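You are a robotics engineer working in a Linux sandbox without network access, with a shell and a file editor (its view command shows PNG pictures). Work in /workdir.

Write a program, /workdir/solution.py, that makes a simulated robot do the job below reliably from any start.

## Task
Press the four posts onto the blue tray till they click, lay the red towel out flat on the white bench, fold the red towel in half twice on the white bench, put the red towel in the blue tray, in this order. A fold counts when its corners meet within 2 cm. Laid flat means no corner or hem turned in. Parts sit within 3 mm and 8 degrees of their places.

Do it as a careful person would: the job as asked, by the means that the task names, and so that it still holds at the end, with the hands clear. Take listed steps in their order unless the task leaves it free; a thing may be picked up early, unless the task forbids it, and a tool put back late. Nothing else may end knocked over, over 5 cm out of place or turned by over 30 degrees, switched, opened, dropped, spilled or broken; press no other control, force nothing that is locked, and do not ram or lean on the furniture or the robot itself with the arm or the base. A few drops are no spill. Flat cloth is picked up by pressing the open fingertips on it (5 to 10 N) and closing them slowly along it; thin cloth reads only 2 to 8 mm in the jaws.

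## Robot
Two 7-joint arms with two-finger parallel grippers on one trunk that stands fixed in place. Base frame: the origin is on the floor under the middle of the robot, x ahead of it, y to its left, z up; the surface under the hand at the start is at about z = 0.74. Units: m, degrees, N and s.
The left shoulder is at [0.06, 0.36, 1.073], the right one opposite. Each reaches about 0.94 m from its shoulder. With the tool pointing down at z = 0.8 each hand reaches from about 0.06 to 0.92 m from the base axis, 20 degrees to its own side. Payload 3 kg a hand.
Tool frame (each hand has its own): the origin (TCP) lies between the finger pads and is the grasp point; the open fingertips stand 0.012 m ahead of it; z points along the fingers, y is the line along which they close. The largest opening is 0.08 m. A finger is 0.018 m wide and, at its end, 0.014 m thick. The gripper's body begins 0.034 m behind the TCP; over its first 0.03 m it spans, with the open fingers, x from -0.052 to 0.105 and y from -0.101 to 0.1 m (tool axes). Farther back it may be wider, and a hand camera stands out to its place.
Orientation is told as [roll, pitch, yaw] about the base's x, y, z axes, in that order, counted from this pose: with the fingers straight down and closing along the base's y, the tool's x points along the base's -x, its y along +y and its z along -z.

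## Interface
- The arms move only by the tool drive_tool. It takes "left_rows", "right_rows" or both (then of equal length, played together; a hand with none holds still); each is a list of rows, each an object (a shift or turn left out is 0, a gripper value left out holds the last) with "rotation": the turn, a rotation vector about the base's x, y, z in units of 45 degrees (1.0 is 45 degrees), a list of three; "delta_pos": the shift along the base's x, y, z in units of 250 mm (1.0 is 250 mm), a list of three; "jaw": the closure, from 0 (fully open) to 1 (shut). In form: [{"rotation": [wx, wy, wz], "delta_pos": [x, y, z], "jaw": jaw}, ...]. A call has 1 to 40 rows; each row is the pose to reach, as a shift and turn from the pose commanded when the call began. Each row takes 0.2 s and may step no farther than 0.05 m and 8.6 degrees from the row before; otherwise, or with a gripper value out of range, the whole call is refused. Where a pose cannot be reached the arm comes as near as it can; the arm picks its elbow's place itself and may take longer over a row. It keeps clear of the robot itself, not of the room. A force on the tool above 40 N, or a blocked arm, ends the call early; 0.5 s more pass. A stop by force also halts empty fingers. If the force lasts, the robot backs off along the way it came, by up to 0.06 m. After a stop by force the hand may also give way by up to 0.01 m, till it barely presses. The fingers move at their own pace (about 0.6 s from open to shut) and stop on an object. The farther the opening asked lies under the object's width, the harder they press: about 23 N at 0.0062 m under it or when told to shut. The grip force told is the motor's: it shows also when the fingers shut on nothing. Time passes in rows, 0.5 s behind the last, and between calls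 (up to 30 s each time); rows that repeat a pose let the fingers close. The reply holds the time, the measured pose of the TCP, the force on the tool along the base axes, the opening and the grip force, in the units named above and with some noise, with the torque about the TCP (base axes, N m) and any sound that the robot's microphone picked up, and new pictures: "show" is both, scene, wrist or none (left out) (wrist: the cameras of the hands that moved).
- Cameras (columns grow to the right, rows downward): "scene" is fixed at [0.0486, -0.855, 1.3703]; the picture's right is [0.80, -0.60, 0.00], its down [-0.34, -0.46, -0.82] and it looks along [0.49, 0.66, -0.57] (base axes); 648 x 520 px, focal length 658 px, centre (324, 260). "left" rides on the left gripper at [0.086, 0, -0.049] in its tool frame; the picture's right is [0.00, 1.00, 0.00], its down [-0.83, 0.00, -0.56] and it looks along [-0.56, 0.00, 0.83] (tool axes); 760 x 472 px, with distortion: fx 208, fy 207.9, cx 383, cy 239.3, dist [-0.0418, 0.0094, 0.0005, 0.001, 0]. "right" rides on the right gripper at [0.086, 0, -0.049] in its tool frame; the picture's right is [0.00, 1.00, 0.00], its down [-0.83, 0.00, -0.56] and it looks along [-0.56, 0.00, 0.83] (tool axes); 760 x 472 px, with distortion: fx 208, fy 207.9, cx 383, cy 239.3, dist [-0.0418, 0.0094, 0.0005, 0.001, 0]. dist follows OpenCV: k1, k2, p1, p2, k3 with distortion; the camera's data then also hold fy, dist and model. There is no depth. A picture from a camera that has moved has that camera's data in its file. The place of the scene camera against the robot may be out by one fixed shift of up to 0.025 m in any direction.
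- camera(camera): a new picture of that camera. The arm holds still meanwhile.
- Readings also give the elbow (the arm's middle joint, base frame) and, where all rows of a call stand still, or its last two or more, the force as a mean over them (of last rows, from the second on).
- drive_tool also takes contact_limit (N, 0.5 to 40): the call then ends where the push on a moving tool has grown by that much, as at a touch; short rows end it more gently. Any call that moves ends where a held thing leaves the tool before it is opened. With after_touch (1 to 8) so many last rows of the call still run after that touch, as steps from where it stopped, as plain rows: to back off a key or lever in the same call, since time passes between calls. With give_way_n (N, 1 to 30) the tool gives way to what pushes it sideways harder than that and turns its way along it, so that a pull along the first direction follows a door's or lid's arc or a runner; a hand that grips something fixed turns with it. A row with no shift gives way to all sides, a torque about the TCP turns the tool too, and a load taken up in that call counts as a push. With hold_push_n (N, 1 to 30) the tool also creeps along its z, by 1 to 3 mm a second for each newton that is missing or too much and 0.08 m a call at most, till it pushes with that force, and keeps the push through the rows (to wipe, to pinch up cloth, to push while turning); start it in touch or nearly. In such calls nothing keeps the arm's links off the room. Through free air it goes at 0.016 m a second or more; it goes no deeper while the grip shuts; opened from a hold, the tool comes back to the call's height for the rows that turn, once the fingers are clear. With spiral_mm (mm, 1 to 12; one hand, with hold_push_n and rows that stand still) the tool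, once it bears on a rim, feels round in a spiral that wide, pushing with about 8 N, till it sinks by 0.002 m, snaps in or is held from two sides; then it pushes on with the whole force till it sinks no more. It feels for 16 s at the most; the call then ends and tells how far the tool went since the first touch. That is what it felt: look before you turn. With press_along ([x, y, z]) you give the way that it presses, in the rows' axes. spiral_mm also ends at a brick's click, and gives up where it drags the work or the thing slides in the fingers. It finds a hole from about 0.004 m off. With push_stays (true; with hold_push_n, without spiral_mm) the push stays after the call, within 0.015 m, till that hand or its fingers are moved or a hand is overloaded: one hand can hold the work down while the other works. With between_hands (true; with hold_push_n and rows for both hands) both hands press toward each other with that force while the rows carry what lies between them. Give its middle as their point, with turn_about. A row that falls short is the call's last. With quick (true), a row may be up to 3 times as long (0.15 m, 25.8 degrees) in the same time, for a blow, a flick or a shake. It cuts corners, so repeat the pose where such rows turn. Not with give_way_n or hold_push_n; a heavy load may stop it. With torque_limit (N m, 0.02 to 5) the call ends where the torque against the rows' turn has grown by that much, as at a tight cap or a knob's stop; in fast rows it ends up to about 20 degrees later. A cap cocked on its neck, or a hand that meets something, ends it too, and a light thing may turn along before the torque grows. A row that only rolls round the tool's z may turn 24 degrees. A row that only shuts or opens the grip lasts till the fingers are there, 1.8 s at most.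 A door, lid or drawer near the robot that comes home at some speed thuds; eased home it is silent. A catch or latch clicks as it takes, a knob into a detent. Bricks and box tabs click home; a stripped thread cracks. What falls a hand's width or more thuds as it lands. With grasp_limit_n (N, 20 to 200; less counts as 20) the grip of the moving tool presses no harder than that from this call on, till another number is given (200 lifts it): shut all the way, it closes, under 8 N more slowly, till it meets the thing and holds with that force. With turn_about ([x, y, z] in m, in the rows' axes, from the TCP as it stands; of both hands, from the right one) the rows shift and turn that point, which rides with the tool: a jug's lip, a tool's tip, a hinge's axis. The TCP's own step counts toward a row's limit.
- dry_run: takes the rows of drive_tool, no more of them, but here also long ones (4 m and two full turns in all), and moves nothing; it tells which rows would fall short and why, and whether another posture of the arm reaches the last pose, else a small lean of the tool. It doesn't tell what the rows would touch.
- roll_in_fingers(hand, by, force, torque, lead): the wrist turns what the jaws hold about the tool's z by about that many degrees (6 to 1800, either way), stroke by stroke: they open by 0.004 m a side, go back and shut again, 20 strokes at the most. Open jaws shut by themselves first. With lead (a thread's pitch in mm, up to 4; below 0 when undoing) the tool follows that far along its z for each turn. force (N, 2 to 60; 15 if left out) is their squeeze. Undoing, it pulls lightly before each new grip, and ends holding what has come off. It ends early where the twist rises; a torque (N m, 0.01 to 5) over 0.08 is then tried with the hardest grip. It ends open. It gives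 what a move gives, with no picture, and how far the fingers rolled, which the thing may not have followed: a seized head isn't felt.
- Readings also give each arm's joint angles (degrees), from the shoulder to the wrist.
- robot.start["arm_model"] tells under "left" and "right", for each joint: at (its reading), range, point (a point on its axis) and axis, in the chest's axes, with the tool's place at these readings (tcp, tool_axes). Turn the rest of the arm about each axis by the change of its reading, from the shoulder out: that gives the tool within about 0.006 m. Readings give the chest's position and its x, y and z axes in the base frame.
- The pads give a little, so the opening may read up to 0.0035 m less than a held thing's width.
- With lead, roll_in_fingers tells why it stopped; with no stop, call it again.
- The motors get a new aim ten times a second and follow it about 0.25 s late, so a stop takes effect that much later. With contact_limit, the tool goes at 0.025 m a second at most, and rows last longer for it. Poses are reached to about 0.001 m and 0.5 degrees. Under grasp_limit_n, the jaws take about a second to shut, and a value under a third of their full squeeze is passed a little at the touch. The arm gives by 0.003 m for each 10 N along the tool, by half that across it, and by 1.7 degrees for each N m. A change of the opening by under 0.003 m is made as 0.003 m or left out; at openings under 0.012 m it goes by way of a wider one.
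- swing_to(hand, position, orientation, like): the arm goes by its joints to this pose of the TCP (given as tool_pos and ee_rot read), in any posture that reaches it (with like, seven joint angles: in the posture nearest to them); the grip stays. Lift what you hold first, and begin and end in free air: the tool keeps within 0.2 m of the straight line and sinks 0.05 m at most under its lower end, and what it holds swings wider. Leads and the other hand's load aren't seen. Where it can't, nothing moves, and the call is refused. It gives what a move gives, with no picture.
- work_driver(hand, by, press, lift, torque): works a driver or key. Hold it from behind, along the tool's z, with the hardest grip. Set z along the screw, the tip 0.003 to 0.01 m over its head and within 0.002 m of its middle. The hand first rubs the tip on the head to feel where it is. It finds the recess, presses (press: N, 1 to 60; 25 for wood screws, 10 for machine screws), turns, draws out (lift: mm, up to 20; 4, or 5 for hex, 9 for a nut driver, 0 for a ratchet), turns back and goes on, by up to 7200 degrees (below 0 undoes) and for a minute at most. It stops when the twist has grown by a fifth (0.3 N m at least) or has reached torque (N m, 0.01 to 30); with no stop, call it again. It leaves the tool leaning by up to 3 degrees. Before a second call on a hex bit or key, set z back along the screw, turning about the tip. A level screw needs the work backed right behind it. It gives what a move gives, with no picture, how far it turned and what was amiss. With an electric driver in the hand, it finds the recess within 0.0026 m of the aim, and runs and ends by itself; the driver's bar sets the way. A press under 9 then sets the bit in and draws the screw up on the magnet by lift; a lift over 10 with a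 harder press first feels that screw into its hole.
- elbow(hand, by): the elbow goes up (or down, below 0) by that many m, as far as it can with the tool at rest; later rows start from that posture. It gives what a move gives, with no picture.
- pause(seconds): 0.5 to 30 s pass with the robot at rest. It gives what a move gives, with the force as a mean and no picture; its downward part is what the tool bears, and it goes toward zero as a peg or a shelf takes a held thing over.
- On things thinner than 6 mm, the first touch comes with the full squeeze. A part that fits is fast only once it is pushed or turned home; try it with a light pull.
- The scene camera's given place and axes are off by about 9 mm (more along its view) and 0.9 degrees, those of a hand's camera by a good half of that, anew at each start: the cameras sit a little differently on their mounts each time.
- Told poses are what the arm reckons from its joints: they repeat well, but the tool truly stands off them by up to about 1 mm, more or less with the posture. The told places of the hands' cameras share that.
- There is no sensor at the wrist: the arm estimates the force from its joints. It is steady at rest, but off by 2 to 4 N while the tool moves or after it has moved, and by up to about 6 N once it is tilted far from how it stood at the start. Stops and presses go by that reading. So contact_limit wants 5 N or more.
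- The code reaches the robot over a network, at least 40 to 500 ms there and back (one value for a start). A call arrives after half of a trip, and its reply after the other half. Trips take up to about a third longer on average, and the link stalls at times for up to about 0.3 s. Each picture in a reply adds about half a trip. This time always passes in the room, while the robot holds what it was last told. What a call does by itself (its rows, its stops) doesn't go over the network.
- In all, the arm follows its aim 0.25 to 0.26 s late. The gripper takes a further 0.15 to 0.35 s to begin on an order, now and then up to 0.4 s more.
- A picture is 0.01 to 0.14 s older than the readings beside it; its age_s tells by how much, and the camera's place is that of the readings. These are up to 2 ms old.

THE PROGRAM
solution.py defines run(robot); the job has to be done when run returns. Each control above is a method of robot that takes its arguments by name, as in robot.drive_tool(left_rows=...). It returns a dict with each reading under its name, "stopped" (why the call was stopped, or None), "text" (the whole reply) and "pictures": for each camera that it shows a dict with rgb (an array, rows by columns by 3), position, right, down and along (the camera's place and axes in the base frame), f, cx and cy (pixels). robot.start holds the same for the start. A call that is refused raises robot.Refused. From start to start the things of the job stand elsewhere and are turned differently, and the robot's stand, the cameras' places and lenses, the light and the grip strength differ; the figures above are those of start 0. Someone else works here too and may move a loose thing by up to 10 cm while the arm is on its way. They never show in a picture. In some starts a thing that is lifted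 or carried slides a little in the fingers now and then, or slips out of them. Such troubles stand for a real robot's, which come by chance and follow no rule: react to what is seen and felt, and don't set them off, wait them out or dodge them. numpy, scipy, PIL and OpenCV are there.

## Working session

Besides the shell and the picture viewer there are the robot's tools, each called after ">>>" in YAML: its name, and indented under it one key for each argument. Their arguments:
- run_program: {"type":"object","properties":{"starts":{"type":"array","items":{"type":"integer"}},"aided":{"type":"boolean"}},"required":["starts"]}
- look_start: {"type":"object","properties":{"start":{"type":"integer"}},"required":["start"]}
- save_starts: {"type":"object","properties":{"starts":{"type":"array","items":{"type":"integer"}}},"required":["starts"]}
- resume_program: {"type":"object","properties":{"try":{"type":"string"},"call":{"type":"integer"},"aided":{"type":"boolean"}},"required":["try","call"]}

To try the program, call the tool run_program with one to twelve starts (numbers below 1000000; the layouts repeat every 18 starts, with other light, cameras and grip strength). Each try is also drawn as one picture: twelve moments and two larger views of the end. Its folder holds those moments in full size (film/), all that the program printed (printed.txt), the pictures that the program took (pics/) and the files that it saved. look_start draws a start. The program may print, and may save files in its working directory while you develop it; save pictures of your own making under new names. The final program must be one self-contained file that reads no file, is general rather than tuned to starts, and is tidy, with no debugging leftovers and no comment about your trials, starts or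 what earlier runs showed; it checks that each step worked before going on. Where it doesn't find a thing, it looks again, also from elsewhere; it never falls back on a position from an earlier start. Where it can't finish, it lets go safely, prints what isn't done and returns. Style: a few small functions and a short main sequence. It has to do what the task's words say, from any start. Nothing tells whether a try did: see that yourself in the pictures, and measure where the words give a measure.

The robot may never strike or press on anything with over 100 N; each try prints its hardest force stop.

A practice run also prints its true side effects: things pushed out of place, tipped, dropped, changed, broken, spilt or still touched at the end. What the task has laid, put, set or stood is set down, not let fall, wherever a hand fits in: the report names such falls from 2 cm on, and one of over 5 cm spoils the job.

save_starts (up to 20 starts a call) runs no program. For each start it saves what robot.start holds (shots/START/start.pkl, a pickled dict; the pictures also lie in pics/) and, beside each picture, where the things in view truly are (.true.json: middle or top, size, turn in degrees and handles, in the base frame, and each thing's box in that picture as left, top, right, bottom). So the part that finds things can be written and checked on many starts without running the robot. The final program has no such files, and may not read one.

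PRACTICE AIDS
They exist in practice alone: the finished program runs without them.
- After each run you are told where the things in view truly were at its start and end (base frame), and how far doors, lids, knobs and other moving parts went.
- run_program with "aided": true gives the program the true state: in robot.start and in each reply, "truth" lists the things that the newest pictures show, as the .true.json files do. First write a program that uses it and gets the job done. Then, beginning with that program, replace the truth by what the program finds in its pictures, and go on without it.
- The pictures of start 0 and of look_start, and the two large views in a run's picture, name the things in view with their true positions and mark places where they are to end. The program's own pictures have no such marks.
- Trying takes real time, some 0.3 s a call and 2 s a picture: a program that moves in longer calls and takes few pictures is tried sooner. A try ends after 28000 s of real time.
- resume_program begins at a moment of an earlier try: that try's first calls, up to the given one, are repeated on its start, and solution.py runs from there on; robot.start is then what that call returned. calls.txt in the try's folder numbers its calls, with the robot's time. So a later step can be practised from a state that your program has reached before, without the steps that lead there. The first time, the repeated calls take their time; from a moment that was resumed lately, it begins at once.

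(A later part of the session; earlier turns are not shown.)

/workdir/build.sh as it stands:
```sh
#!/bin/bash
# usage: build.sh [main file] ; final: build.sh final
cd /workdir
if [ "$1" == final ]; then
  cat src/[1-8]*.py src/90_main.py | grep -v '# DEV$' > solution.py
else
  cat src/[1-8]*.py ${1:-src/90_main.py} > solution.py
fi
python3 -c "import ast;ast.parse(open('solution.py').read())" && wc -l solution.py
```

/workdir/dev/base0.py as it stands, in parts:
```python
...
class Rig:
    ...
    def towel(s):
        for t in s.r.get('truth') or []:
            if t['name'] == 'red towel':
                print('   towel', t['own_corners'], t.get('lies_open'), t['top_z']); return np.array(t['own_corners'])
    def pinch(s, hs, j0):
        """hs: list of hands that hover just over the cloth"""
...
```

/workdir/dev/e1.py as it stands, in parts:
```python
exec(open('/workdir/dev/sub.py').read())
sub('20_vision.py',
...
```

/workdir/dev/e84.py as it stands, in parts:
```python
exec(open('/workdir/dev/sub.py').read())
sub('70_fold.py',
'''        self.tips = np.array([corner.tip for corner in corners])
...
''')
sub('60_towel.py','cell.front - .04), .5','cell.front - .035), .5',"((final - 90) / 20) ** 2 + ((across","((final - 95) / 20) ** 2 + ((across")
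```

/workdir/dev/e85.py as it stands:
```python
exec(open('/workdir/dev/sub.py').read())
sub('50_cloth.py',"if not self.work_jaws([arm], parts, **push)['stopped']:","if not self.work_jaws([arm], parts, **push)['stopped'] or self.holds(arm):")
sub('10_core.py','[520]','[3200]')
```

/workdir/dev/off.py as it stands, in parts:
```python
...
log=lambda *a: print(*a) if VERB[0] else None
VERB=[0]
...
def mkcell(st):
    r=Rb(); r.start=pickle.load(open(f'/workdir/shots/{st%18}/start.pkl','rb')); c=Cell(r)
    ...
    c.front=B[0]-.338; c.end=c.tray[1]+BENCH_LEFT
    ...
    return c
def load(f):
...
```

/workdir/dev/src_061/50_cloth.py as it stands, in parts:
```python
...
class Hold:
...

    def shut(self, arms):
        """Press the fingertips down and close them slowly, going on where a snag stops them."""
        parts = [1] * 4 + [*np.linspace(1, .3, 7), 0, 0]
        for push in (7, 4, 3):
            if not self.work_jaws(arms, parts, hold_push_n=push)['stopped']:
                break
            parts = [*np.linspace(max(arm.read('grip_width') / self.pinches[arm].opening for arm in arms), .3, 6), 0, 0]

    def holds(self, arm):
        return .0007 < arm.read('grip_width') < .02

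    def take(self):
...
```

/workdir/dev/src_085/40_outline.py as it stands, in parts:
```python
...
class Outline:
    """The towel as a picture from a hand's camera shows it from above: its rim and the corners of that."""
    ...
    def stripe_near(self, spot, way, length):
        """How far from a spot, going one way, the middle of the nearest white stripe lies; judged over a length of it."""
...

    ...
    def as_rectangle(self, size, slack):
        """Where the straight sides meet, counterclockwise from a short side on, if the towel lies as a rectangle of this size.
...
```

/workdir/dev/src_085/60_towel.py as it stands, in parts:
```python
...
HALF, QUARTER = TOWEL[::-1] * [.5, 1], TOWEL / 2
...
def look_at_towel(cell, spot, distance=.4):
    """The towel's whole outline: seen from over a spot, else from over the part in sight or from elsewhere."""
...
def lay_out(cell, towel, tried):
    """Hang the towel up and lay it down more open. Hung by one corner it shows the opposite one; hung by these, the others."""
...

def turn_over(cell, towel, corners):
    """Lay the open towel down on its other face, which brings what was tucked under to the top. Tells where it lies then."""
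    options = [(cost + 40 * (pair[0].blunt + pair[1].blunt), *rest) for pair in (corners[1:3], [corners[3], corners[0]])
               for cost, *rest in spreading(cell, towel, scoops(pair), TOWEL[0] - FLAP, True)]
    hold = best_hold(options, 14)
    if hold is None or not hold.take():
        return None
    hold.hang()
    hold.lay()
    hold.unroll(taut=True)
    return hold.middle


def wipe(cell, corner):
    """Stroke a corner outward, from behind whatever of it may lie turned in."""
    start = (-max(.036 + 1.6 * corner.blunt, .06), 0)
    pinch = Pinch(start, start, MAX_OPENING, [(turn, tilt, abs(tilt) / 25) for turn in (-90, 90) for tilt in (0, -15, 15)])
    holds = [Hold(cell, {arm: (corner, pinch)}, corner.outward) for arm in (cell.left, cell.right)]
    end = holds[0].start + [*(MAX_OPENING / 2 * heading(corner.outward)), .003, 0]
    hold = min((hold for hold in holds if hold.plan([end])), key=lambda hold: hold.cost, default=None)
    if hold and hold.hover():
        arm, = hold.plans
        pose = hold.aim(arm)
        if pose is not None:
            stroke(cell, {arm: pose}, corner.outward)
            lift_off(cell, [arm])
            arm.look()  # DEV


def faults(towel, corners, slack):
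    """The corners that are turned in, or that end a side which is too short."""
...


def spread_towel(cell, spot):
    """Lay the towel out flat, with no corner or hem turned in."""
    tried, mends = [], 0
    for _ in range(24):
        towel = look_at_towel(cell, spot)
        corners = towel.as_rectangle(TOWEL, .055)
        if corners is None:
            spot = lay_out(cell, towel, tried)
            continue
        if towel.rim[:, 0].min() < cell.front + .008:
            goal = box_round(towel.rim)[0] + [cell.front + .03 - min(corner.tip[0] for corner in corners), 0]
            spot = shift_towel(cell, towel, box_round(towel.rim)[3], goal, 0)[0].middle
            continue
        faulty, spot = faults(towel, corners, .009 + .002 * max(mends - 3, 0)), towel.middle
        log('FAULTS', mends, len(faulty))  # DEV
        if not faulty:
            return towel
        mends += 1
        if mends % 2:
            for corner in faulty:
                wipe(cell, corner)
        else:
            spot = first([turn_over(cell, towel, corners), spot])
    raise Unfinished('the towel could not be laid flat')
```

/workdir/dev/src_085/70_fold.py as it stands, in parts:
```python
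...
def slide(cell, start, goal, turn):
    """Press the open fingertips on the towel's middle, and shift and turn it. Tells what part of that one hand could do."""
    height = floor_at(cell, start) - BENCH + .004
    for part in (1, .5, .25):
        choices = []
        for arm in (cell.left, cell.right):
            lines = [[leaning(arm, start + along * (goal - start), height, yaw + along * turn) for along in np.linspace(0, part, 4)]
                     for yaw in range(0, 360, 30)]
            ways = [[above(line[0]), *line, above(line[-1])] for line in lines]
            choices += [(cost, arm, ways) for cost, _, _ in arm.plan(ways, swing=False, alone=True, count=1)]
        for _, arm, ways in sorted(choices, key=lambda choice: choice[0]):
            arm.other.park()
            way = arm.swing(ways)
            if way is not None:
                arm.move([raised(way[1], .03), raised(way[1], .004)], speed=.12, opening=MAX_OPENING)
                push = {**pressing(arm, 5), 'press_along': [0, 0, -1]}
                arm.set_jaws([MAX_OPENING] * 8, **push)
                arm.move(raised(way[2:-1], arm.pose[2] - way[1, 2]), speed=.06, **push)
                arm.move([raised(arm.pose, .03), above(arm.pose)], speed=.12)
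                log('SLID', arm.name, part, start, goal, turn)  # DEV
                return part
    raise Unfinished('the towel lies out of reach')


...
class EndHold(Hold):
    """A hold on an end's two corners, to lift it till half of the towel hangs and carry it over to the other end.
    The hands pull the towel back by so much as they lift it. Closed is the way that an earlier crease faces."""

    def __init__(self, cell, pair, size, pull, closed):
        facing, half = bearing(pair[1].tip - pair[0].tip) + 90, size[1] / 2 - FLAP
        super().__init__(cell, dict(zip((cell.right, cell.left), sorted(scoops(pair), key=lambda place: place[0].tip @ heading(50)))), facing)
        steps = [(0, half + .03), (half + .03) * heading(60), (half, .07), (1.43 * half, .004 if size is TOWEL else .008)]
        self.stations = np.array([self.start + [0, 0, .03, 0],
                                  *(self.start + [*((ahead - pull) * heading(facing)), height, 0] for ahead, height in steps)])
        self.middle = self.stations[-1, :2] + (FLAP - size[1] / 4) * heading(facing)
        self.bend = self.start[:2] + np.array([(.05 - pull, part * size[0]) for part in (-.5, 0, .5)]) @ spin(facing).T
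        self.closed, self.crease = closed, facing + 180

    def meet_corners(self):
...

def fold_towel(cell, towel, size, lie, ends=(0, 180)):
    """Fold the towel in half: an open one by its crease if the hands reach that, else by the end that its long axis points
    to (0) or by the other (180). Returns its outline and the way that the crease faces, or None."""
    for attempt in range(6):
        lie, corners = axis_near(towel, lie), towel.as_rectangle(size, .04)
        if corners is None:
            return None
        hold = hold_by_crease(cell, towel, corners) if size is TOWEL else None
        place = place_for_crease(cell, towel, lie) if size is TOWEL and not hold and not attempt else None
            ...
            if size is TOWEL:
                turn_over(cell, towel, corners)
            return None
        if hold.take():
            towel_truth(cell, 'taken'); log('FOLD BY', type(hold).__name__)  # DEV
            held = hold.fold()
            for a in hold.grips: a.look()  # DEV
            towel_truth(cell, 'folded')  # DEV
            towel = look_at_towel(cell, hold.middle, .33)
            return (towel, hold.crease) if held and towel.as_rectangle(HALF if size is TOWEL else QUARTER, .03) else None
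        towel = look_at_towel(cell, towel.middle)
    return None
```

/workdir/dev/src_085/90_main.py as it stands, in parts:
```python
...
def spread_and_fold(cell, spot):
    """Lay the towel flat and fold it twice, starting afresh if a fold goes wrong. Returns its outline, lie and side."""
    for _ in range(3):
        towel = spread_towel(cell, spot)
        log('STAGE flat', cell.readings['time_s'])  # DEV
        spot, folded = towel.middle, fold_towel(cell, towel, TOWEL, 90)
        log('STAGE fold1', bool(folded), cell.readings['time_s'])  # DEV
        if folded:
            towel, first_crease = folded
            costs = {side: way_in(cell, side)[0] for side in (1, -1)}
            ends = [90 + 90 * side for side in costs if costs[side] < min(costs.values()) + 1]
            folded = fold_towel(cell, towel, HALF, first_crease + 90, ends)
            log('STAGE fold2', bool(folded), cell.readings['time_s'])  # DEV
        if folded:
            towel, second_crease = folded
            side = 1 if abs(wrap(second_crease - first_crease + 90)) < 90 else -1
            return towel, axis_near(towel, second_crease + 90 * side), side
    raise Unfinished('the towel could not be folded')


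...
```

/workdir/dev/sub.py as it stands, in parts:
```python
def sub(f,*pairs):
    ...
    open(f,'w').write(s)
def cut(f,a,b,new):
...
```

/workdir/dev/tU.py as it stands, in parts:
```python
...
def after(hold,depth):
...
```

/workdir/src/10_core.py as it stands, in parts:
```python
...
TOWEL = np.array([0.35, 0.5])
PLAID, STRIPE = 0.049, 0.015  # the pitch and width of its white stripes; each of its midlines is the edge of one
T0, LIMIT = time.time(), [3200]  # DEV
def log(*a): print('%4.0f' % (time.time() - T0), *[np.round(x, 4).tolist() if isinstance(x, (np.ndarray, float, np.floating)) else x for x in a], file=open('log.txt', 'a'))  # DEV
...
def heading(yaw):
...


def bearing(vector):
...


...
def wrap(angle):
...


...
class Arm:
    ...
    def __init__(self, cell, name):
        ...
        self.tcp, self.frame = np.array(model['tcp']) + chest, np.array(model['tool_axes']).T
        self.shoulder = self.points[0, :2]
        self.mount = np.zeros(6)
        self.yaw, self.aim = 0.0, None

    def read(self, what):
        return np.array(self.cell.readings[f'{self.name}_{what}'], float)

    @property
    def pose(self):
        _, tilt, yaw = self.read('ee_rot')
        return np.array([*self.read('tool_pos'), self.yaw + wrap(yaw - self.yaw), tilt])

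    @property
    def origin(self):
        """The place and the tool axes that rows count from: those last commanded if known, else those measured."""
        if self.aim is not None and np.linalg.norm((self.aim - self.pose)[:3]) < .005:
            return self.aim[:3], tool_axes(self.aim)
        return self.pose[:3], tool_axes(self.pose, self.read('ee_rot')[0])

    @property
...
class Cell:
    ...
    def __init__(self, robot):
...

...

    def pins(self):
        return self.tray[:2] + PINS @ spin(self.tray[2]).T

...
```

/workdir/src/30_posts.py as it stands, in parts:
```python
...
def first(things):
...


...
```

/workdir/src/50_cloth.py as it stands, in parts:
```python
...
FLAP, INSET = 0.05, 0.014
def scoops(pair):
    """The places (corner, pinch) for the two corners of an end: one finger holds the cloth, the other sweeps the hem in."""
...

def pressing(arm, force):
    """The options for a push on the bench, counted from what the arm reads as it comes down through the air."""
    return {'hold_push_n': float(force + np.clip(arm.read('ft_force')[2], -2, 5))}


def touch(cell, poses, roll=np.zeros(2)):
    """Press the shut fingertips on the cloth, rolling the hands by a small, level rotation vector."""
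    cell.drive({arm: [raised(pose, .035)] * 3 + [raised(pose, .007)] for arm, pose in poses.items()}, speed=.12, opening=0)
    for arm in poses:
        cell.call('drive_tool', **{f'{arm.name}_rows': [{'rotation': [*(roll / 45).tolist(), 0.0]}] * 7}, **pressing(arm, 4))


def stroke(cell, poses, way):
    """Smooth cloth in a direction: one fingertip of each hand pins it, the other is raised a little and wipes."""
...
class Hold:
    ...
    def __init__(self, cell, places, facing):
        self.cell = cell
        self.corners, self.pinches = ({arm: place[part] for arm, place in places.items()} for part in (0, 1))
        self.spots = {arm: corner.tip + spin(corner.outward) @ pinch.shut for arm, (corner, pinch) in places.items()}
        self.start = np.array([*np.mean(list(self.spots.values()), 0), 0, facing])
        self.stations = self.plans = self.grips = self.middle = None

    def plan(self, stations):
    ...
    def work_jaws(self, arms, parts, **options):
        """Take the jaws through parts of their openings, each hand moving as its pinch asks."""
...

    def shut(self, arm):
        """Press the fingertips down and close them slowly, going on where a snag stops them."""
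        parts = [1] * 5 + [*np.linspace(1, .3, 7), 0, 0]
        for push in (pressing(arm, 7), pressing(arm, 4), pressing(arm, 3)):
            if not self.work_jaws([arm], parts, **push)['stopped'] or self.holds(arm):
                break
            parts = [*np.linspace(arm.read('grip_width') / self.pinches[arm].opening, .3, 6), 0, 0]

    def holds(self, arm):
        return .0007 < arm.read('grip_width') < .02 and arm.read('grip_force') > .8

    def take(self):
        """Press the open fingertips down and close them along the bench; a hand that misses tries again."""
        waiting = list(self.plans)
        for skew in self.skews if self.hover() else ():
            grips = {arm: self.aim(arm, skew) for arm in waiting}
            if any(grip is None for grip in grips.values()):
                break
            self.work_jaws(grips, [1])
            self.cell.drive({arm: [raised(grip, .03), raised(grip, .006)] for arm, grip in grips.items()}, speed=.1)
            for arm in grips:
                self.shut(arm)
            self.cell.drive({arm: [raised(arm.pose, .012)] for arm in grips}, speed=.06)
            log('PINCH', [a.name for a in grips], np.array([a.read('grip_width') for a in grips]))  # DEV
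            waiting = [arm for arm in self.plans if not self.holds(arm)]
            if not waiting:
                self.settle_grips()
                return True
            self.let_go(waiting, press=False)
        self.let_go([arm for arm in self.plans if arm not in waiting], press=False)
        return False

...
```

```bash
cd /workdir; cat > dev/tD7.py <<'EOF'
exec(open('/workdir/dev/off.py').read())
import re,ast
def trl(l): m=re.search(r'(\[\[.*\]\]) (\S+)',l); return np.array(ast.literal_eval(m.group(1)))
rows=[]
def phase(T,corner,way): return T.stripe_near(corner.tip-.092*heading(corner.outward),corner.outward+180+np.copysign(45,wrap(way-corner.outward)),.1)
for d in sorted(glob.glob('/workdir/runs/06[15]_*')+glob.glob('/workdir/runs/08[045]_*')):
    L=open(d+'/log.txt').read().split('\n'); cell=mkcell(int(d.split('start')[1]))
    pic=lambda k:load(glob.glob(d+'/p%03d_*'%int([x for x in L[:k] if ' kept ' in x][-1].split()[2]))[0])
    for i,l in enumerate(L):
        if 'STAGE fold1' not in l or 'RECT' not in L[i-1] or 'seen' not in L[i-2]: continue
        k=[j for j,x in enumerate(L[:i]) if 'TOWEL taken' in x][-1]; kp=[j for j,x in enumerate(L[:k]) if 'TOWEL seen' in x][-1]
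        pre,c=trl(L[kp]),trl(L[i-2]); A,B=Outline(cell,pic(kp)),Outline(cell,pic(i)); kind='B' if 'Crease' in L[k+1] else 'A'
        e=[int(1000*np.linalg.norm((c[a]-c[b])[:2])) for a,b in((0,3),(1,2))]
        ra,rb=A.as_rectangle(TOWEL,.04),B.as_rectangle(HALF,.03)
        if ra is None or rb is None: rows.append((max(e),kind,d.split('/')[-1],'rejected')); continue
        top=[0,1] if c[[0,1],2].sum()>c[[2,3],2].sum() else [3,2]; out=[]
        wa=bearing((pre[top].mean(0)-pre.mean(0))[:2]); wb=bearing(c[:,:2].mean(0)-B.middle)
        for j in top:
            ca=min(ra,key=lambda x:np.linalg.norm(x.tip-pre[j,:2])); cb=min(rb,key=lambda x:np.linalg.norm(x.tip-(c[j,:2]+c[3-j,:2])/2))
            w=lambda x:round((1000*x+20)%49-20)
            s=np.sign(wrap(ca.outward-wa)); t=np.sign(wrap(cb.outward-wb))
            R=-np.c_[heading(cb.outward-45*t),heading(cb.outward+45*t)]
            out+=['| d',w(phase(B,cb,wb)-phase(A,ca,wa)),w(phase(B,cb,wb+90*t)-phase(A,ca,wa+90*s)),'top',(1000*(c[j,:2]-cb.tip)@R).round(),'bot',(1000*(c[3-j,:2]-cb.tip)@R).round()]
        tips=np.array([x.tip for x in rb]); sides=np.linalg.norm(np.roll(tips,-1,0)-tips,axis=1)
        rows.append((max(e),kind,d.split('/')[-1],*out,round(1000*max(x.blunt for x in rb)),(1000*sides).round()))
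for r in sorted(rows,key=lambda r:r[0]): print(*r)
EOF
python3 dev/tD7.py
```

```text
5 B 085_start61 | d 0 6 top [-1.  5.] bot [3. 6.] | d 6 -2 top [-0. -3.] bot [ 4. -7.] 4 [249. 354. 252. 350.]
6 B 084_start1 | d 0 8 top [1. 1.] bot [ 2. -5.] | d 3 1 top [-4. -2.] bot [-1.  1.] 2 [247. 353. 252. 347.]
6 B 085_start64 | d 6 3 top [11.  6.] bot [6. 3.] | d -2 1 top [-5. -2.] bot [-1. -2.] 9 [247. 357. 257. 352.]
6 B 085_start67 | d 3 8 top [0. 8.] bot [3. 2.] | d 5 6 top [-3. -1.] bot [-1.  4.] 4 [253. 360. 247. 354.]
8 A 061_start31 | d 7 2 top [-1.  8.] bot [-1. -1.] | d 1 -4 top [-5.  6.] bot [-6.  7.] 2 [244. 356. 251. 356.]
9 B 085_start54 | d -5 1 top [9. 5.] bot [4. 8.] | d 6 9 top [7. 3.] bot [12. -5.] 6 [261. 352. 257. 357.]
10 B 085_start69 | d 4 2 top [ 0. -1.] bot [1. 4.] | d 3 2 top [1. 4.] bot [ 6. -4.] 1 [261. 357. 258. 357.]
11 A 061_start21 | d 5 7 top [ 4. 13.] bot [-1.  3.] | d 0 -2 top [ 6. -2.] bot [-3. -2.] 6 [254. 355. 254. 354.]
11 A 061_start33 | d -8 1 top [-11.   7.] bot [-9. -3.] | d 16 -4 top [14.  1.] bot [3. 3.] 2 [251. 352. 239. 348.]
11 A 065_start46 | d 1 5 top [-2.  5.] bot [-5.  6.] | d -2 9 top [-4.  5.] bot [6. 0.] 8 [251. 353. 251. 362.]
12 A 061_start28 | d 1 1 top [9. 9.] bot [-2. 14.] | d -3 5 top [-5.  9.] bot [-2. -2.] 14 [255. 356. 248. 361.]
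12 B 085_start68 | d 4 2 top [2. 6.] bot [4. 1.] | d 3 5 top [-4.  3.] bot [7. 7.] 4 [251. 363. 254. 351.]
13 B 085_start68 | d 8 -3 top [ 4. 11.] bot [ 6. -2.] | d 0 1 top [-3.  0.] bot [-2.  4.] 5 [255. 359. 247. 351.]
14 A 065_start36 | d -1 7 top [1. 4.] bot [3. 1.] | d 7 6 top [7. 5.] bot [-7.  6.] 7 [250. 351. 256. 361.]
14 A 080_start9 | d 7 12 top [ 6. 12.] bot [ 9. -1.] | d 0 1 top [-6.  1.] bot [-3. 10.] 10 [254. 364. 247. 353.]
14 A 085_start65 | d 0 3 top [ 9. -0.] bot [-3.  7.] | d 1 2 top [-3. 13.] bot [-4.  3.] 6 [254. 353. 250. 359.]
15 A 061_start24 | d 8 0 top [10.  3.] bot [-4.  1.] | d 7 3 top [8. 8.] bot [-5.  1.] 4 [255. 356. 254. 353.]
15 A 061_start34 | d -3 3 top [-5. 14.] bot [-2. -1.] | d 3 5 top [2. 8.] bot [4. 3.] 3 [246. 352. 249. 353.]
16 A 065_start19 | d -1 8 top [-2. 11.] bot [ 7. -3.] | d 3 8 top [-3.  4.] bot [-5. 14.] 8 [243. 353. 258. 366.]
16 A 065_start26 | d 8 -3 top [11.  1.] bot [-2.  6.] | d 11 8 top [12. 10.] bot [-4.  7.] 9 [252. 348. 253. 363.]
16 A 065_start47 | d 3 1 top [2. 7.] bot [ 0. -2.] | d 18 9 top [13.  5.] bot [-1. 15.] 14 [249. 351. 255. 363.]
17 A 065_start23 | d 11 6 top [18. 15.] bot [ 6. 10.] | d 6 4 top [ 6. 10.] bot [-5. -4.] 7 [259. 351. 248. 354.]
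20 A 061_start25 | d 9 -3 top [1. 6.] bot [-1. -3.] | d 9 0 top [ 9. 12.] bot [-8.  1.] 3 [254. 358. 255. 348.]
20 B 085_start66 | d -1 2 top [7. 3.] bot [20. 13.] | d 7 10 top [10. 20.] bot [ 4. -0.] 9 [256. 353. 262. 363.]
22 A 061_start22 | d -5 14 top [-3. 17.] bot [ 4. -4.] | d 6 2 top [12.  5.] bot [-6.  3.] 5 [253. 356. 250. 351.]
27 A 065_start30 | d 11 4 top [25. 20.] bot [-2. 15.] | d 9 28 top [ 7. 30.] bot [28. 15.] 26 [255. 354. 261. 373.]
32 A 061_start32 | d 14 7 top [11. 10.] bot [-7. -1.] | d 18 1 top [28.  2.] bot [-4.  3.] 3 [257. 353. 262. 361.]
33 B 085_start60 | d -1 5 top [6. 2.] bot [31. 25.] | d -1 23 top [13.  4.] bot [22. 14.] 12 [266. 339. 259. 352.]
51 A 085_start58 | d 12 -1 top [34.  7.] bot [-5.  2.] | d -2 7 top [37. 32.] bot [-5.  1.] 5 [256. 350. 247. 357.]
59 A 061_start29 | d 8 1 top [53. 21.] bot [-4.  3.] | d 11 -5 top [17.  8.] bot [ 5. -4.] 6 [252. 348. 252. 355.]
88 A 065_start135 | d 3 4 top [84. 19.] bot [-2.  1.] | d -1 5 top [-1. 13.] bot [-6.  7.] 4 [244. 352. 254. 358.]
```

```bash
cd /workdir; cat > dev/e2.py <<'EOF'
exec(open('/workdir/dev/sub.py').read())
sub('10_core.py',
"T0, LIMIT = time.time(), [3200]  # DEV","PATIENCE = 1500  # the towel is not taken up afresh after so many seconds\nT0, LIMIT = time.time(), [3700]  # DEV",
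"""    def pins(self):""","""    @property
    def time_left(self):
        return PATIENCE - self.readings['time_s']

    def pins(self):""")
sub('50_cloth.py',
"""def pressing(arm, force):
    \"\"\"The options for a push on the bench, counted from what the arm reads as it comes down through the air.\"\"\"
    return {'hold_push_n': float(force + np.clip(arm.read('ft_force')[2], -2, 5))}
""","""def pressing(arms, force):
    \"\"\"The options for a push on the bench, counted from what the arms read as they come down through the air.\"\"\"
    return {'hold_push_n': float(force + np.clip(np.mean([arm.read('ft_force')[2] for arm in arms]), -2, 5))}
""",
"**pressing(arm, 4))\n\n\ndef stroke","**pressing([arm], 4))\n\n\ndef stroke",
"""        self.stations = self.plans = self.grips = self.middle = None
""","""        self.together = all(pinch.opening > FLAP for pinch in self.pinches.values())  # one scoop would draw in the other's corner
        self.stations = self.plans = self.grips = self.middle = None
""",
"""            for arm in grips:
                self.shut(arm)
""","""            for arms in [list(grips)] if self.together else [[arm] for arm in grips]:
                self.shut(arms)
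""")
cut('50_cloth.py',"    def shut(self, arm):","    def holds(self, arm):",
'''    def shut(self, arms):
        """Press the fingertips down and close them slowly, going on more lightly where a snag stops them."""
        lighter = {arm: [pressing([arm], 4), pressing([arm], 3)] for arm in arms}
        snagged = self.work_jaws(arms, [1] * 5 + [*np.linspace(1, .3, 7), 0, 0], **pressing(arms, 7))['stopped']
        for arm in arms if snagged else ():
            for push in lighter[arm]:
                parts = [*np.linspace(arm.read('grip_width') / self.pinches[arm].opening, .3, 6), 0, 0]
                if self.holds(arm) or not self.work_jaws([arm], parts, **push)['stopped']:
                    break

''')
sub('60_towel.py',
"""def wipe(cell, corner):""",
'''def lay_again(cell, towel, corners, tried, flip=True):
    """Lay the open towel down anew: on its other face if that is asked and can be done. Tells where it lies then."""
    spot = turn_over(cell, towel, corners) if flip else None
    return lay_out(cell, towel, tried) if spot is None else spot


def wipe(cell, corner):''',
"    for _ in range(24):\n        towel = look_at_towel(cell, spot)","    while cell.time_left > 0:\n        towel = look_at_towel(cell, spot)",
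"faults(towel, corners, .009 + .002 * max(mends - 3, 0))","faults(towel, corners, .009 if mends < 4 else .0125)",
"            spot = first([turn_over(cell, towel, corners), spot])\n","            spot = lay_again(cell, towel, corners, tried, flip=mends % 4 > 0)\n")
sub('70_fold.py',
"{**pressing(arm, 5), 'press_along'","{**pressing([arm], 5), 'press_along'",
"""    The hands pull the towel back by so much as they lift it. Closed is the way that an earlier crease faces.\"\"\"
""","""    The hands pull the towel back by so much as they lift it. Closed is the way that an earlier crease faces:
    the open corner is then taken first.\"\"\"
""",
"""        super().__init__(cell, dict(zip((cell.right, cell.left), sorted(scoops(pair), key=lambda place: place[0].tip @ heading(50)))), facing)
""","""        places = list(zip((cell.right, cell.left), sorted(scoops(pair), key=lambda place: place[0].tip @ heading(50))))
        if closed is not None:
            places.sort(key=lambda place: place[1][0].tip @ heading(closed))
        super().__init__(cell, dict(places), facing)
""",
"        self.closed, self.crease = closed, facing + 180\n","        self.closed, self.crease, self.together = closed, facing + 180, closed is None\n",
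"""def fold_towel(cell, towel, size, lie, ends=(0, 180)):""",
'''def stripe_by_hem(towel, size, way, closed):
    """How the top layer's stripes lie to the towel's end that faces a way, near its open corner."""
    corner = max(towel.as_rectangle(size, .04), key=lambda corner: corner.tip @ (heading(way) - heading(closed)))
    inward = corner.outward + 180 + np.copysign(45, wrap(way - corner.outward))
    return towel.stripe_near(corner.tip - .092 * heading(corner.outward), inward, .1)


def corners_meet(cell, hold, size, before, after):
    """Whether a fold has come out well: no layer stands out at a corner, nor does the top one end short."""
    corners, short = after.as_rectangle(HALF if size is TOWEL else QUARTER, .03), 0
    if corners is None:
        return False
    if size is HALF:
        short = stripe_by_hem(after, QUARTER, hold.crease + 180, hold.closed) - stripe_by_hem(before, HALF, hold.crease, hold.closed)
    neat = max(corner.blunt for corner in corners) < .012 and (short + .015) % PLAID < .03
    log('NEAT', bool(neat), max(corner.blunt for corner in corners), (short + .015) % PLAID - .015)  # DEV
    if not neat and cell.time_left < 350:
        print('The corners of a fold may not quite meet, and there is no time to make it again.')
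    return neat or cell.time_left < 350


def fold_towel(cell, towel, size, lie, ends=(0, 180)):''',
"                turn_over(cell, towel, corners)\n","                lay_again(cell, towel, corners, [])\n",
"""            towel = look_at_towel(cell, hold.middle, .33)
            return (towel, hold.crease) if held and towel.as_rectangle(HALF if size is TOWEL else QUARTER, .03) else None
""","""            folded = look_at_towel(cell, hold.middle, .33)
            return (folded, hold.crease) if held and corners_meet(cell, hold, size, towel, folded) else None
""")
sub('90_main.py',
"    for _ in range(3):\n        towel = spread_towel","    while cell.time_left > 0:\n        towel = spread_towel")
EOF
python3 dev/e2.py; grep -n "pressing(" src/*.py; ./build.sh; cat > dev/tD8.py <<'EOF'
exec(open('/workdir/dev/off.py').read())
import re,ast
def trl(l): m=re.search(r'(\[\[.*\]\]) (\S+)',l); return np.array(ast.literal_eval(m.group(1)))
for d in sorted(glob.glob('/workdir/runs/08[45]_*')):
    L=open(d+'/log.txt').read().split('\n'); cell=mkcell(int(d.split('start')[1]))
    pic=lambda k:load(glob.glob(d+'/p%03d_*'%int([x for x in L[:k] if ' kept ' in x][-1].split()[2]))[0])
    for i,l in enumerate(L):
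        if 'STAGE fold2' not in l or 'RECT' not in L[i-1] or 'seen' not in L[i-2]: continue
        k=[j for j,x in enumerate(L[:i]) if 'TOWEL taken' in x][-1]; kp=[j for j,x in enumerate(L[:k]) if 'TOWEL seen' in x][-1]
        pre,c=trl(L[kp]),trl(L[i-2]); A,B=Outline(cell,pic(kp)),Outline(cell,pic(i))
        mv=np.linalg.norm((c-pre)[:,:2],axis=1); car=[0,3] if mv[[0,3]].sum()>mv[[1,2]].sum() else [1,2]
        closed=bearing(A.middle-pre[:,:2].mean(0)); r=A.as_rectangle(HALF,.04)
        pair=min(r[:2],r[2:],key=lambda p:np.linalg.norm((p[0].tip+p[1].tip)/2-pre[car,:2].mean(0)))
        h=EndHold(cell,pair,HALF,0,closed); VERB[0]=0
        order=[a.name for a in h.pinches]
        def lg(*a):
            if a[0]=='NEAT': print(d.split('/')[-1],order,h.together,*np.round(a[1:],3))
        log=lg; corners_meet(cell,h,HALF,A,B)
EOF
python3 dev/tD8.py
```

```text
src/50_cloth.py:58:def pressing(arms, force):
src/50_cloth.py:67:        cell.call('drive_tool', **{f'{arm.name}_rows': [{'rotation': [*(roll / 45).tolist(), 0.0]}] * 7}, **pressing([arm], 4))
src/50_cloth.py:175:        lighter = {arm: [pressing([arm], 4), pressing([arm], 3)] for arm in arms}
src/50_cloth.py:176:        snagged = self.work_jaws(arms, [1] * 5 + [*np.linspace(1, .3, 7), 0, 0], **pressing(arms, 7))['stopped']
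src/70_fold.py:23:                push = {**pressing([arm], 5), 'press_along': [0, 0, -1]}
1852 solution.py
084_start1 ['right', 'left'] False 1.0 0.002 0.01
085_start54 ['right', 'left'] False 0.0 0.013 0.008
085_start58 ['left', 'right'] False 0.0 0.018 -0.001
085_start60 ['right', 'left'] False 0.0 0.017 0.024
085_start61 ['right', 'left'] False 1.0 0.005 0.006
085_start64 ['left', 'right'] False 0.0 0.014 0.003
085_start65 ['left', 'right'] False 0.0 0.032 0.021
085_start66 ['right', 'left'] False 1.0 0.008 0.0
085_start67 ['right', 'left'] False 0.0 0.007 0.026
085_start68 ['right', 'left'] False 1.0 0.005 0.005
085_start69 ['left', 'right'] False 1.0 0.011 0.011
```

```bash
cd /workdir; cp -r src dev/src_086; ./build.sh
```

```text
1852 solution.py
```

>>> run_program:
  starts: [72,73,74,75,76,77,79,80,83,86,88,89]
  aided: true

```text
start 72: the program ran to its end; ended at 710 s after 333 calls; force stops 7, the hardest at 40 N; side effects: none; picture: runs/086_start72/film.png
truly, at the start (base frame, m): blue tray middle [0.511, -0.421, 0.755], turned -81.0 degrees; yellow post middle [0.457, -0.068, 0.75], turned -92.0 degrees; yellow post middle [0.501, -0.177, 0.75], turned 47.0 degrees; yellow post middle [0.424, -0.186, 0.75], turned 113.0 degrees; yellow post middle [0.339, -0.104, 0.75], turned 32.0 degrees; red towel middle [0.508, 0.036, 0.758], its own corners [[0.378, -0.022, 0.741], [0.45, 0.011, 0.741], [0.53, -0.005, 0.776], [0.538, 0.159, 0.741]], 22% lying open; white bench top [0.593, 0.02, 0.74], turned 90.0 degrees; towel tray top [0.511, -0.421, 0.745], turned -81.0 degrees; leaflet middle [0.819, -0.322, 0.873], turned -88.0 degrees
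truly, at the end (base frame, m): blue tray middle [0.514, -0.419, 0.755], turned -81.0 degrees; yellow post middle [0.649, -0.283, 0.784], turned 109.0 degrees; yellow post middle [0.684, -0.508, 0.784], turned 132.0 degrees; yellow post middle [0.344, -0.33, 0.784], turned 56.0 degrees; yellow post middle [0.379, -0.555, 0.784], turned 61.0 degrees; red towel middle [0.521, -0.414, 0.75], its own corners [[0.387, -0.33, 0.746], [0.533, -0.458, 0.746], [0.381, -0.337, 0.761], [0.402, -0.338, 0.759]], 26% lying open; white bench top [0.593, 0.02, 0.74], turned 90.0 degrees; towel tray top [0.514, -0.419, 0.745], turned -81.0 degrees; red flush cap middle [0.395, -0.77, 0.748], turned -90.0 degrees; blue jet middle [0.465, -0.78, 0.749], turned -90.0 degrees; blue jet middle [0.525, -0.78, 0.749], turned -90.0 degrees

start 73: the program ran to its end; ended at 856 s after 309 calls; force stops 3, the hardest at 40 N; side effects: none; picture: runs/086_start73/film.png
truly, at the start (base frame, m): blue tray middle [0.63, -0.228, 0.755], turned 88.0 degrees; yellow post middle [0.491, 0.0, 0.75], turned -133.0 degrees; yellow post middle [0.749, 0.073, 0.75], turned 139.0 degrees; yellow post middle [0.622, 0.064, 0.75], turned -41.0 degrees; yellow post middle [0.4, -0.058, 0.75], turned 81.0 degrees; red towel middle [0.622, 0.287, 0.761], its own corners [[0.538, 0.173, 0.741], [0.605, 0.21, 0.742], [0.756, 0.261, 0.741], [0.589, 0.446, 0.741]], 24% lying open; white bench top [0.693, 0.17, 0.74], turned 90.0 degrees; towel tray top [0.63, -0.228, 0.745], turned 88.0 degrees
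truly, at the end (base frame, m): blue tray middle [0.63, -0.226, 0.755], turned 89.0 degrees; yellow post middle [0.781, -0.344, 0.784], turned -137.0 degrees; yellow post middle [0.473, -0.336, 0.784], turned -49.0 degrees; yellow post middle [0.479, -0.109, 0.784], turned 119.0 degrees; yellow post middle [0.787, -0.116, 0.784], turned 141.0 degrees; red towel middle [0.591, 0.385, 0.75], its own corners [[0.619, 0.485, 0.741], [0.541, 0.187, 0.747], [0.498, 0.206, 0.741], [0.628, 0.398, 0.741]], 28% lying open; white bench top [0.693, 0.17, 0.74], turned 90.0 degrees; towel tray top [0.63, -0.226, 0.745], turned 89.0 degrees
FAILED
FAILED

start 74: the program ran to its end; ended at 381 s after 225 calls; force stops 0; side effects: none; picture: runs/086_start74/film.png
truly, at the start (base frame, m): blue tray middle [0.485, 0.024, 0.755], turned 91.0 degrees; yellow post middle [0.635, 0.401, 0.75], turned -165.0 degrees; yellow post middle [0.315, 0.223, 0.75], turned 173.0 degrees; yellow post middle [0.574, 0.249, 0.75], turned 171.0 degrees; yellow post middle [0.493, 0.204, 0.75], turned -68.0 degrees; red towel middle [0.571, 0.514, 0.759], its own corners [[0.45, 0.432, 0.741], [0.533, 0.49, 0.743], [0.587, 0.521, 0.778], [0.54, 0.683, 0.743]], 25% lying open; white bench top [0.593, 0.47, 0.74], turned 90.0 degrees; towel tray top [0.485, 0.024, 0.745], turned 91.0 degrees; leaflet middle [0.804, 0.18, 0.873], turned -97.0 degrees
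truly, at the end (base frame, m): blue tray middle [0.485, 0.024, 0.755], turned 91.0 degrees; yellow post middle [0.635, 0.401, 0.75], turned -165.0 degrees; yellow post middle [0.315, 0.223, 0.75], turned 173.0 degrees; yellow post middle [0.574, 0.249, 0.75], turned 171.0 degrees; yellow post middle [0.493, 0.204, 0.75], turned -68.0 degrees; red towel middle [0.571, 0.514, 0.759], its own corners [[0.45, 0.432, 0.741], [0.533, 0.49, 0.743], [0.587, 0.521, 0.778], [0.54, 0.683, 0.743]], 25% lying open; white bench top [0.593, 0.47, 0.74], turned 90.0 degrees; towel tray top [0.485, 0.024, 0.745], turned 91.0 degrees; red flush cap middle [0.395, -0.32, 0.748], turned -90.0 degrees; blue jet middle [0.465, -0.33, 0.749], turned -90.0 degrees; blue jet middle [0.525, -0.33, 0.749], turned -90.0 degrees
Not done: 4 of the posts could not be fitted

start 75: the program ran to its end; ended at 900 s after 371 calls; force stops 8, the hardest at 61 N; side effects: towel stacker leaflet is still touched; picture: runs/086_start75/film.png
truly, at the start (base frame, m): blue tray middle [0.475, -0.282, 0.755], turned 102.0 degrees; yellow post middle [0.449, -0.039, 0.75], turned 166.0 degrees; yellow post middle [0.527, -0.072, 0.75], turned -77.0 degrees; yellow post middle [0.613, -0.063, 0.75], turned -57.0 degrees; yellow post middle [0.508, 0.057, 0.75], turned 66.0 degrees; red towel middle [0.588, 0.222, 0.758], its own corners [[0.455, 0.183, 0.741], [0.529, 0.211, 0.742], [0.582, 0.196, 0.796], [0.636, 0.387, 0.741]], 24% lying open; white bench top [0.593, 0.17, 0.74], turned 90.0 degrees; towel tray top [0.475, -0.282, 0.745], turned 102.0 degrees; leaflet middle [0.783, -0.176, 0.873], turned -89.0 degrees
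truly, at the end (base frame, m): blue tray middle [0.477, -0.28, 0.755], turned 102.0 degrees; yellow post middle [0.604, -0.136, 0.784], turned 122.0 degrees; yellow post middle [0.652, -0.359, 0.784], turned 130.0 degrees; yellow post middle [0.303, -0.2, 0.784], turned 97.0 degrees; yellow post middle [0.35, -0.423, 0.784], turned -65.0 degrees; red towel middle [0.569, 0.261, 0.742], its own corners [[0.488, 0.559, 0.75], [0.814, 0.441, 0.742], [0.657, -0.025, 0.758], [0.332, 0.07, 0.741]], 98% lying open; white bench top [0.593, 0.17, 0.74], turned 90.0 degrees; towel tray top [0.477, -0.28, 0.745], turned 102.0 degrees; leaflet middle [0.791, -0.177, 0.873], turned -91.0 degrees
FAILED
FAILED
FAILED

start 76: the program ran to its end; ended at 1058 s after 459 calls; force stops 3, the hardest at 40 N; side effects: drying towel is still touched; picture: runs/086_start76/film.png
truly, at the start (base frame, m): blue tray middle [0.602, -0.193, 0.755], turned 177.0 degrees; yellow post middle [0.418, -0.226, 0.75], turned -15.0 degrees; yellow post middle [0.594, 0.144, 0.75], turned 41.0 degrees; yellow post middle [0.37, -0.047, 0.75], turned -108.0 degrees; yellow post middle [0.403, -0.162, 0.75], turned -67.0 degrees; red towel middle [0.597, 0.276, 0.759], its own corners [[0.472, 0.2, 0.741], [0.563, 0.257, 0.741], [0.611, 0.254, 0.785], [0.595, 0.44, 0.741]], 24% lying open; white bench top [0.643, 0.22, 0.74], turned 90.0 degrees; towel tray top [0.602, -0.193, 0.745], turned 177.0 degrees
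truly, at the end (base frame, m): blue tray middle [0.605, -0.192, 0.755], turned 177.0 degrees; yellow post middle [0.726, -0.043, 0.784], turned 129.0 degrees; yellow post middle [0.498, -0.032, 0.784], turned 90.0 degrees; red towel middle [0.418, 0.304, 0.744], its own corners [[0.344, 0.021, 0.74], [0.554, 0.171, 0.742], [0.338, 0.616, 0.741], [0.619, 0.434, 0.754]], 57% lying open; white bench top [0.643, 0.22, 0.74], turned 90.0 degrees; towel tray top [0.605, -0.192, 0.745], turned 177.0 degrees
FAILED
FAILED
FAILED

start 77: the program ran to its end; ended at 942 s after 360 calls; force stops 4, the hardest at 40 N; side effects: drying towel is still touched; picture: runs/086_start77/film.png
truly, at the start (base frame, m): blue tray middle [0.454, -0.268, 0.755], turned 75.0 degrees; yellow post middle [0.294, -0.047, 0.75], turned -87.0 degrees; yellow post middle [0.441, 0.065, 0.75], turned 165.0 degrees; yellow post middle [0.35, -0.025, 0.75], turned 113.0 degrees; yellow post middle [0.556, -0.015, 0.75], turned -32.0 degrees; red towel middle [0.464, 0.183, 0.762], its own corners [[0.369, 0.116, 0.741], [0.396, 0.18, 0.741], [0.481, 0.158, 0.79], [0.476, 0.283, 0.741]], 20% lying open; white bench top [0.593, 0.17, 0.74], turned 90.0 degrees; towel tray top [0.454, -0.268, 0.745], turned 75.0 degrees; leaflet middle [0.812, -0.201, 0.873], turned -89.0 degrees
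truly, at the end (base frame, m): blue tray middle [0.455, -0.267, 0.755], turned 75.0 degrees; yellow post middle [0.337, -0.116, 0.784], turned 46.0 degrees; yellow post middle [0.634, -0.197, 0.784], turned 151.0 degrees; yellow post middle [0.277, -0.336, 0.784], turned 31.0 degrees; yellow post middle [0.574, -0.417, 0.784], turned 109.0 degrees; red towel middle [0.756, 0.152, 1.028], its own corners [[0.785, 0.225, 0.855], [0.8, 0.429, 1.109], [0.712, 0.04, 0.834], [0.729, -0.046, 1.118]], 19% lying open; white bench top [0.593, 0.17, 0.74], turned 90.0 degrees; towel tray top [0.455, -0.267, 0.745], turned 75.0 degrees; leaflet middle [0.812, -0.201, 0.873], turned -89.0 degrees
FAILED
FAILED
FAILED

start 79: the program ran to its end; ended at 994 s after 358 calls; force stops 1, the hardest at 40 N; side effects: drying towel is still touched; picture: runs/086_start79/film.png
truly, at the start (base frame, m): blue tray middle [0.714, -0.243, 0.755], turned -88.0 degrees; yellow post middle [0.682, -0.047, 0.75], turned -106.0 degrees; yellow post middle [0.745, 0.084, 0.75], turned -158.0 degrees; yellow post middle [0.592, -0.014, 0.75], turned 162.0 degrees; yellow post middle [0.584, -0.075, 0.75], turned -32.0 degrees; red towel middle [0.757, 0.221, 0.762], its own corners [[0.61, 0.165, 0.741], [0.713, 0.2, 0.741], [0.78, 0.204, 0.788], [0.797, 0.387, 0.741]], 25% lying open; white bench top [0.793, 0.17, 0.74], turned 90.0 degrees; towel tray top [0.714, -0.243, 0.745], turned -88.0 degrees; leaflet middle [1.027, -0.186, 0.873], turned -87.0 degrees
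truly, at the end (base frame, m): blue tray middle [0.706, -0.238, 0.755], turned -86.0 degrees; yellow post middle [0.56, -0.363, 0.784], turned 120.0 degrees; yellow post middle [0.867, -0.341, 0.784], turned -122.0 degrees; yellow post middle [0.851, -0.114, 0.784], turned 160.0 degrees; red towel middle [0.664, 0.213, 0.742], its own corners [[0.488, -0.041, 0.746], [0.834, -0.036, 0.741], [0.849, 0.446, 0.748], [0.498, 0.468, 0.748]], 97% lying open; white bench top [0.793, 0.17, 0.74], turned 90.0 degrees; towel tray top [0.706, -0.238, 0.745], turned -86.0 degrees; leaflet middle [1.027, -0.186, 0.873], turned -87.0 degrees
FAILED
FAILED
FAILED

start 80: the program ran to its end; ended at 972 s after 380 calls; force stops 9, the hardest at 40 N; side effects: drying towel is still touched; picture: runs/086_start80/film.png
truly, at the start (base frame, m): blue tray middle [0.63, -0.268, 0.755], turned -87.0 degrees; yellow post middle [0.567, -0.056, 0.75], turned -40.0 degrees; yellow post middle [0.452, 0.025, 0.75], turned 173.0 degrees; yellow post middle [0.64, -0.088, 0.75], turned -175.0 degrees; yellow post middle [0.62, 0.029, 0.75], turned 61.0 degrees; red towel middle [0.635, 0.197, 0.762], its own corners [[0.561, 0.083, 0.741], [0.584, 0.184, 0.741], [0.635, 0.203, 0.806], [0.564, 0.303, 0.741]], 20% lying open; white bench top [0.693, 0.17, 0.74], turned 90.0 degrees; towel tray top [0.63, -0.268, 0.745], turned -87.0 degrees; leaflet middle [0.919, -0.168, 0.873], turned -91.0 degrees
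truly, at the end (base frame, m): blue tray middle [0.634, -0.266, 0.755], turned -87.0 degrees; yellow post middle [0.485, -0.387, 0.784], turned 50.0 degrees; yellow post middle [0.782, -0.145, 0.784], turned -130.0 degrees; yellow post middle [0.793, -0.373, 0.784], turned 140.0 degrees; yellow post middle [0.475, -0.159, 0.784], turned 110.0 degrees; red towel middle [0.465, -0.067, 1.074], its own corners [[0.523, -0.105, 1.077], [0.474, -0.05, 1.31], [0.442, -0.036, 0.887], [0.425, -0.091, 0.792]], 10% lying open; white bench top [0.693, 0.17, 0.74], turned 90.0 degrees; towel tray top [0.634, -0.266, 0.745], turned -87.0 degrees; red flush cap middle [0.495, -0.62, 0.748], turned -90.0 degrees
FAILED
FAILED

start 83: the program ran to its end; ended at 879 s after 388 calls; force stops 3, the hardest at 40 N; side effects: drying towel is still touched; picture: runs/086_start83/film.png
truly, at the start (base frame, m): blue tray middle [0.684, -0.304, 0.755], turned -178.0 degrees; yellow post middle [0.562, -0.041, 0.75], turned 43.0 degrees; yellow post middle [0.7, -0.024, 0.75], turned 26.0 degrees; yellow post middle [0.745, 0.115, 0.75], turned 156.0 degrees; yellow post middle [0.492, -0.173, 0.75], turned -40.0 degrees; red towel middle [0.721, 0.25, 0.76], its own corners [[0.612, 0.171, 0.741], [0.696, 0.237, 0.741], [0.738, 0.242, 0.783], [0.706, 0.369, 0.742]], 22% lying open; white bench top [0.743, 0.17, 0.74], turned 90.0 degrees; towel tray top [0.684, -0.304, 0.745], turned -178.0 degrees; leaflet middle [0.966, -0.13, 0.873], turned -87.0 degrees
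truly, at the end (base frame, m): blue tray middle [0.686, -0.304, 0.755], turned -178.0 degrees; yellow post middle [0.805, -0.454, 0.784], turned 102.0 degrees; yellow post middle [0.578, -0.462, 0.784], turned 86.0 degrees; yellow post middle [0.567, -0.154, 0.784], turned -73.0 degrees; yellow post middle [0.795, -0.146, 0.784], turned 139.0 degrees; red towel middle [0.653, -0.296, 0.75], its own corners [[0.69, -0.163, 0.753], [0.706, -0.149, 0.751], [0.709, -0.148, 0.755], [0.701, -0.159, 0.762]], 25% lying open; white bench top [0.743, 0.17, 0.74], turned 90.0 degrees; towel tray top [0.686, -0.304, 0.745], turned -178.0 degrees; blue jet middle [0.675, -0.63, 0.749], turned -90.0 degrees; leaflet middle [0.966, -0.13, 0.873], turned -87.0 degrees
FAILED
FAILED

start 86: the program ran to its end; ended at 880 s after 344 calls; force stops 5, the hardest at 40 N; side effects: drying towel is still touched; picture: runs/086_start86/film.png
truly, at the start (base frame, m): blue tray middle [0.639, -0.307, 0.755], turned -2.0 degrees; yellow post middle [0.732, -0.09, 0.75], turned 133.0 degrees; yellow post middle [0.466, -0.156, 0.75], turned -123.0 degrees; yellow post middle [0.731, 0.003, 0.75], turned 119.0 degrees; yellow post middle [0.612, 0.017, 0.75], turned 11.0 degrees; red towel middle [0.686, 0.2, 0.761], its own corners [[0.57, 0.097, 0.741], [0.658, 0.143, 0.741], [0.711, 0.193, 0.792], [0.666, 0.348, 0.741]], 23% lying open; white bench top [0.743, 0.12, 0.74], turned 90.0 degrees; towel tray top [0.639, -0.307, 0.745], turned -2.0 degrees; leaflet middle [0.899, -0.174, 0.873], turned -89.0 degrees
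truly, at the end (base frame, m): blue tray middle [0.641, -0.307, 0.755], turned -2.0 degrees; yellow post middle [0.532, -0.149, 0.784], turned -31.0 degrees; yellow post middle [0.76, -0.156, 0.784], turned 140.0 degrees; yellow post middle [0.522, -0.457, 0.784], turned -71.0 degrees; yellow post middle [0.75, -0.464, 0.784], turned 121.0 degrees; red towel middle [0.551, 0.488, 0.76], its own corners [[0.534, 0.607, 0.741], [0.535, 0.601, 0.76], [0.427, 0.488, 0.741], [0.479, 0.422, 0.741]], 18% lying open; white bench top [0.743, 0.12, 0.74], turned 90.0 degrees; towel tray top [0.641, -0.307, 0.745], turned -2.0 degrees
FAILED
FAILED

start 88: the program ran to its end; ended at 917 s after 379 calls; force stops 4, the hardest at 40 N; side effects: none; picture: runs/086_start88/film.png
truly, at the start (base frame, m): blue tray middle [0.584, -0.361, 0.755], turned -158.0 degrees; yellow post middle [0.446, 0.048, 0.75], turned -21.0 degrees; yellow post middle [0.573, 0.013, 0.75], turned 138.0 degrees; yellow post middle [0.748, 0.079, 0.75], turned -58.0 degrees; yellow post middle [0.709, -0.011, 0.75], turned -11.0 degrees; red towel middle [0.679, 0.246, 0.762], its own corners [[0.573, 0.178, 0.741], [0.622, 0.208, 0.742], [0.689, 0.227, 0.804], [0.685, 0.401, 0.741]], 23% lying open; white bench top [0.693, 0.17, 0.74], turned 90.0 degrees; towel tray top [0.584, -0.361, 0.745], turned -158.0 degrees; leaflet middle [0.925, -0.127, 0.873], turned -92.0 degrees
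truly, at the end (base frame, m): blue tray middle [0.588, -0.36, 0.755], turned -158.0 degrees; yellow post middle [0.635, -0.174, 0.784], turned 101.0 degrees; yellow post middle [0.752, -0.46, 0.784], turned -99.0 degrees; yellow post middle [0.424, -0.261, 0.784], turned 78.0 degrees; yellow post middle [0.54, -0.546, 0.784], turned 64.0 degrees; red towel middle [0.639, 0.258, 0.742], its own corners [[0.559, 0.523, 0.741], [0.813, 0.442, 0.741], [0.759, -0.031, 0.745], [0.437, 0.065, 0.755]], 93% lying open; white bench top [0.693, 0.17, 0.74], turned 90.0 degrees; towel tray top [0.588, -0.36, 0.745], turned -158.0 degrees; red flush cap middle [0.495, -0.62, 0.748], turned -90.0 degrees; blue jet middle [0.565, -0.63, 0.749], turned -90.0 degrees; red flush cap middle [0.495, -0.685, 0.748], turned -90.0 degrees; blue jet middle [0.625, -0.63, 0.749], turned -90.0 degrees; blue jet middle [0.565, -0.685, 0.749], turned -90.0 degrees
FAILED
FAILED

start 89: the program ran to its end; ended at 948 s after 356 calls; force stops 6, the hardest at 40 N; side effects: drying towel is still touched; picture: runs/086_start89/film.png
truly, at the start (base frame, m): blue tray middle [0.525, -0.329, 0.755], turned -99.0 degrees; yellow post middle [0.552, -0.054, 0.75], turned 24.0 degrees; yellow post middle [0.387, 0.091, 0.75], turned -174.0 degrees; yellow post middle [0.415, -0.041, 0.75], turned -151.0 degrees; yellow post middle [0.512, -0.117, 0.75], turned 5.0 degrees; red towel middle [0.622, 0.195, 0.76], its own corners [[0.515, 0.097, 0.741], [0.583, 0.152, 0.741], [0.638, 0.227, 0.779], [0.589, 0.356, 0.741]], 24% lying open; white bench top [0.643, 0.12, 0.74], turned 90.0 degrees; towel tray top [0.525, -0.329, 0.745], turned -99.0 degrees; leaflet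 middle [0.877, -0.241, 0.873], turned -89.0 degrees
truly, at the end (base frame, m): blue tray middle [0.528, -0.328, 0.755], turned -99.0 degrees; yellow post middle [0.393, -0.192, 0.784], turned 41.0 degrees; yellow post middle [0.663, -0.464, 0.784], turned -79.0 degrees; yellow post middle [0.359, -0.417, 0.784], turned 40.0 degrees; yellow post middle [0.697, -0.238, 0.784], turned 149.0 degrees; red towel middle [0.423, 0.284, 0.747], its own corners [[0.356, -0.02, 0.75], [0.604, 0.152, 0.753], [0.351, 0.584, 0.747], [0.519, 0.439, 0.741]], 44% lying open; white bench top [0.643, 0.12, 0.74], turned 90.0 degrees; towel tray top [0.528, -0.328, 0.745], turned -99.0 degrees
FAILED
FAILED
FAILED
```

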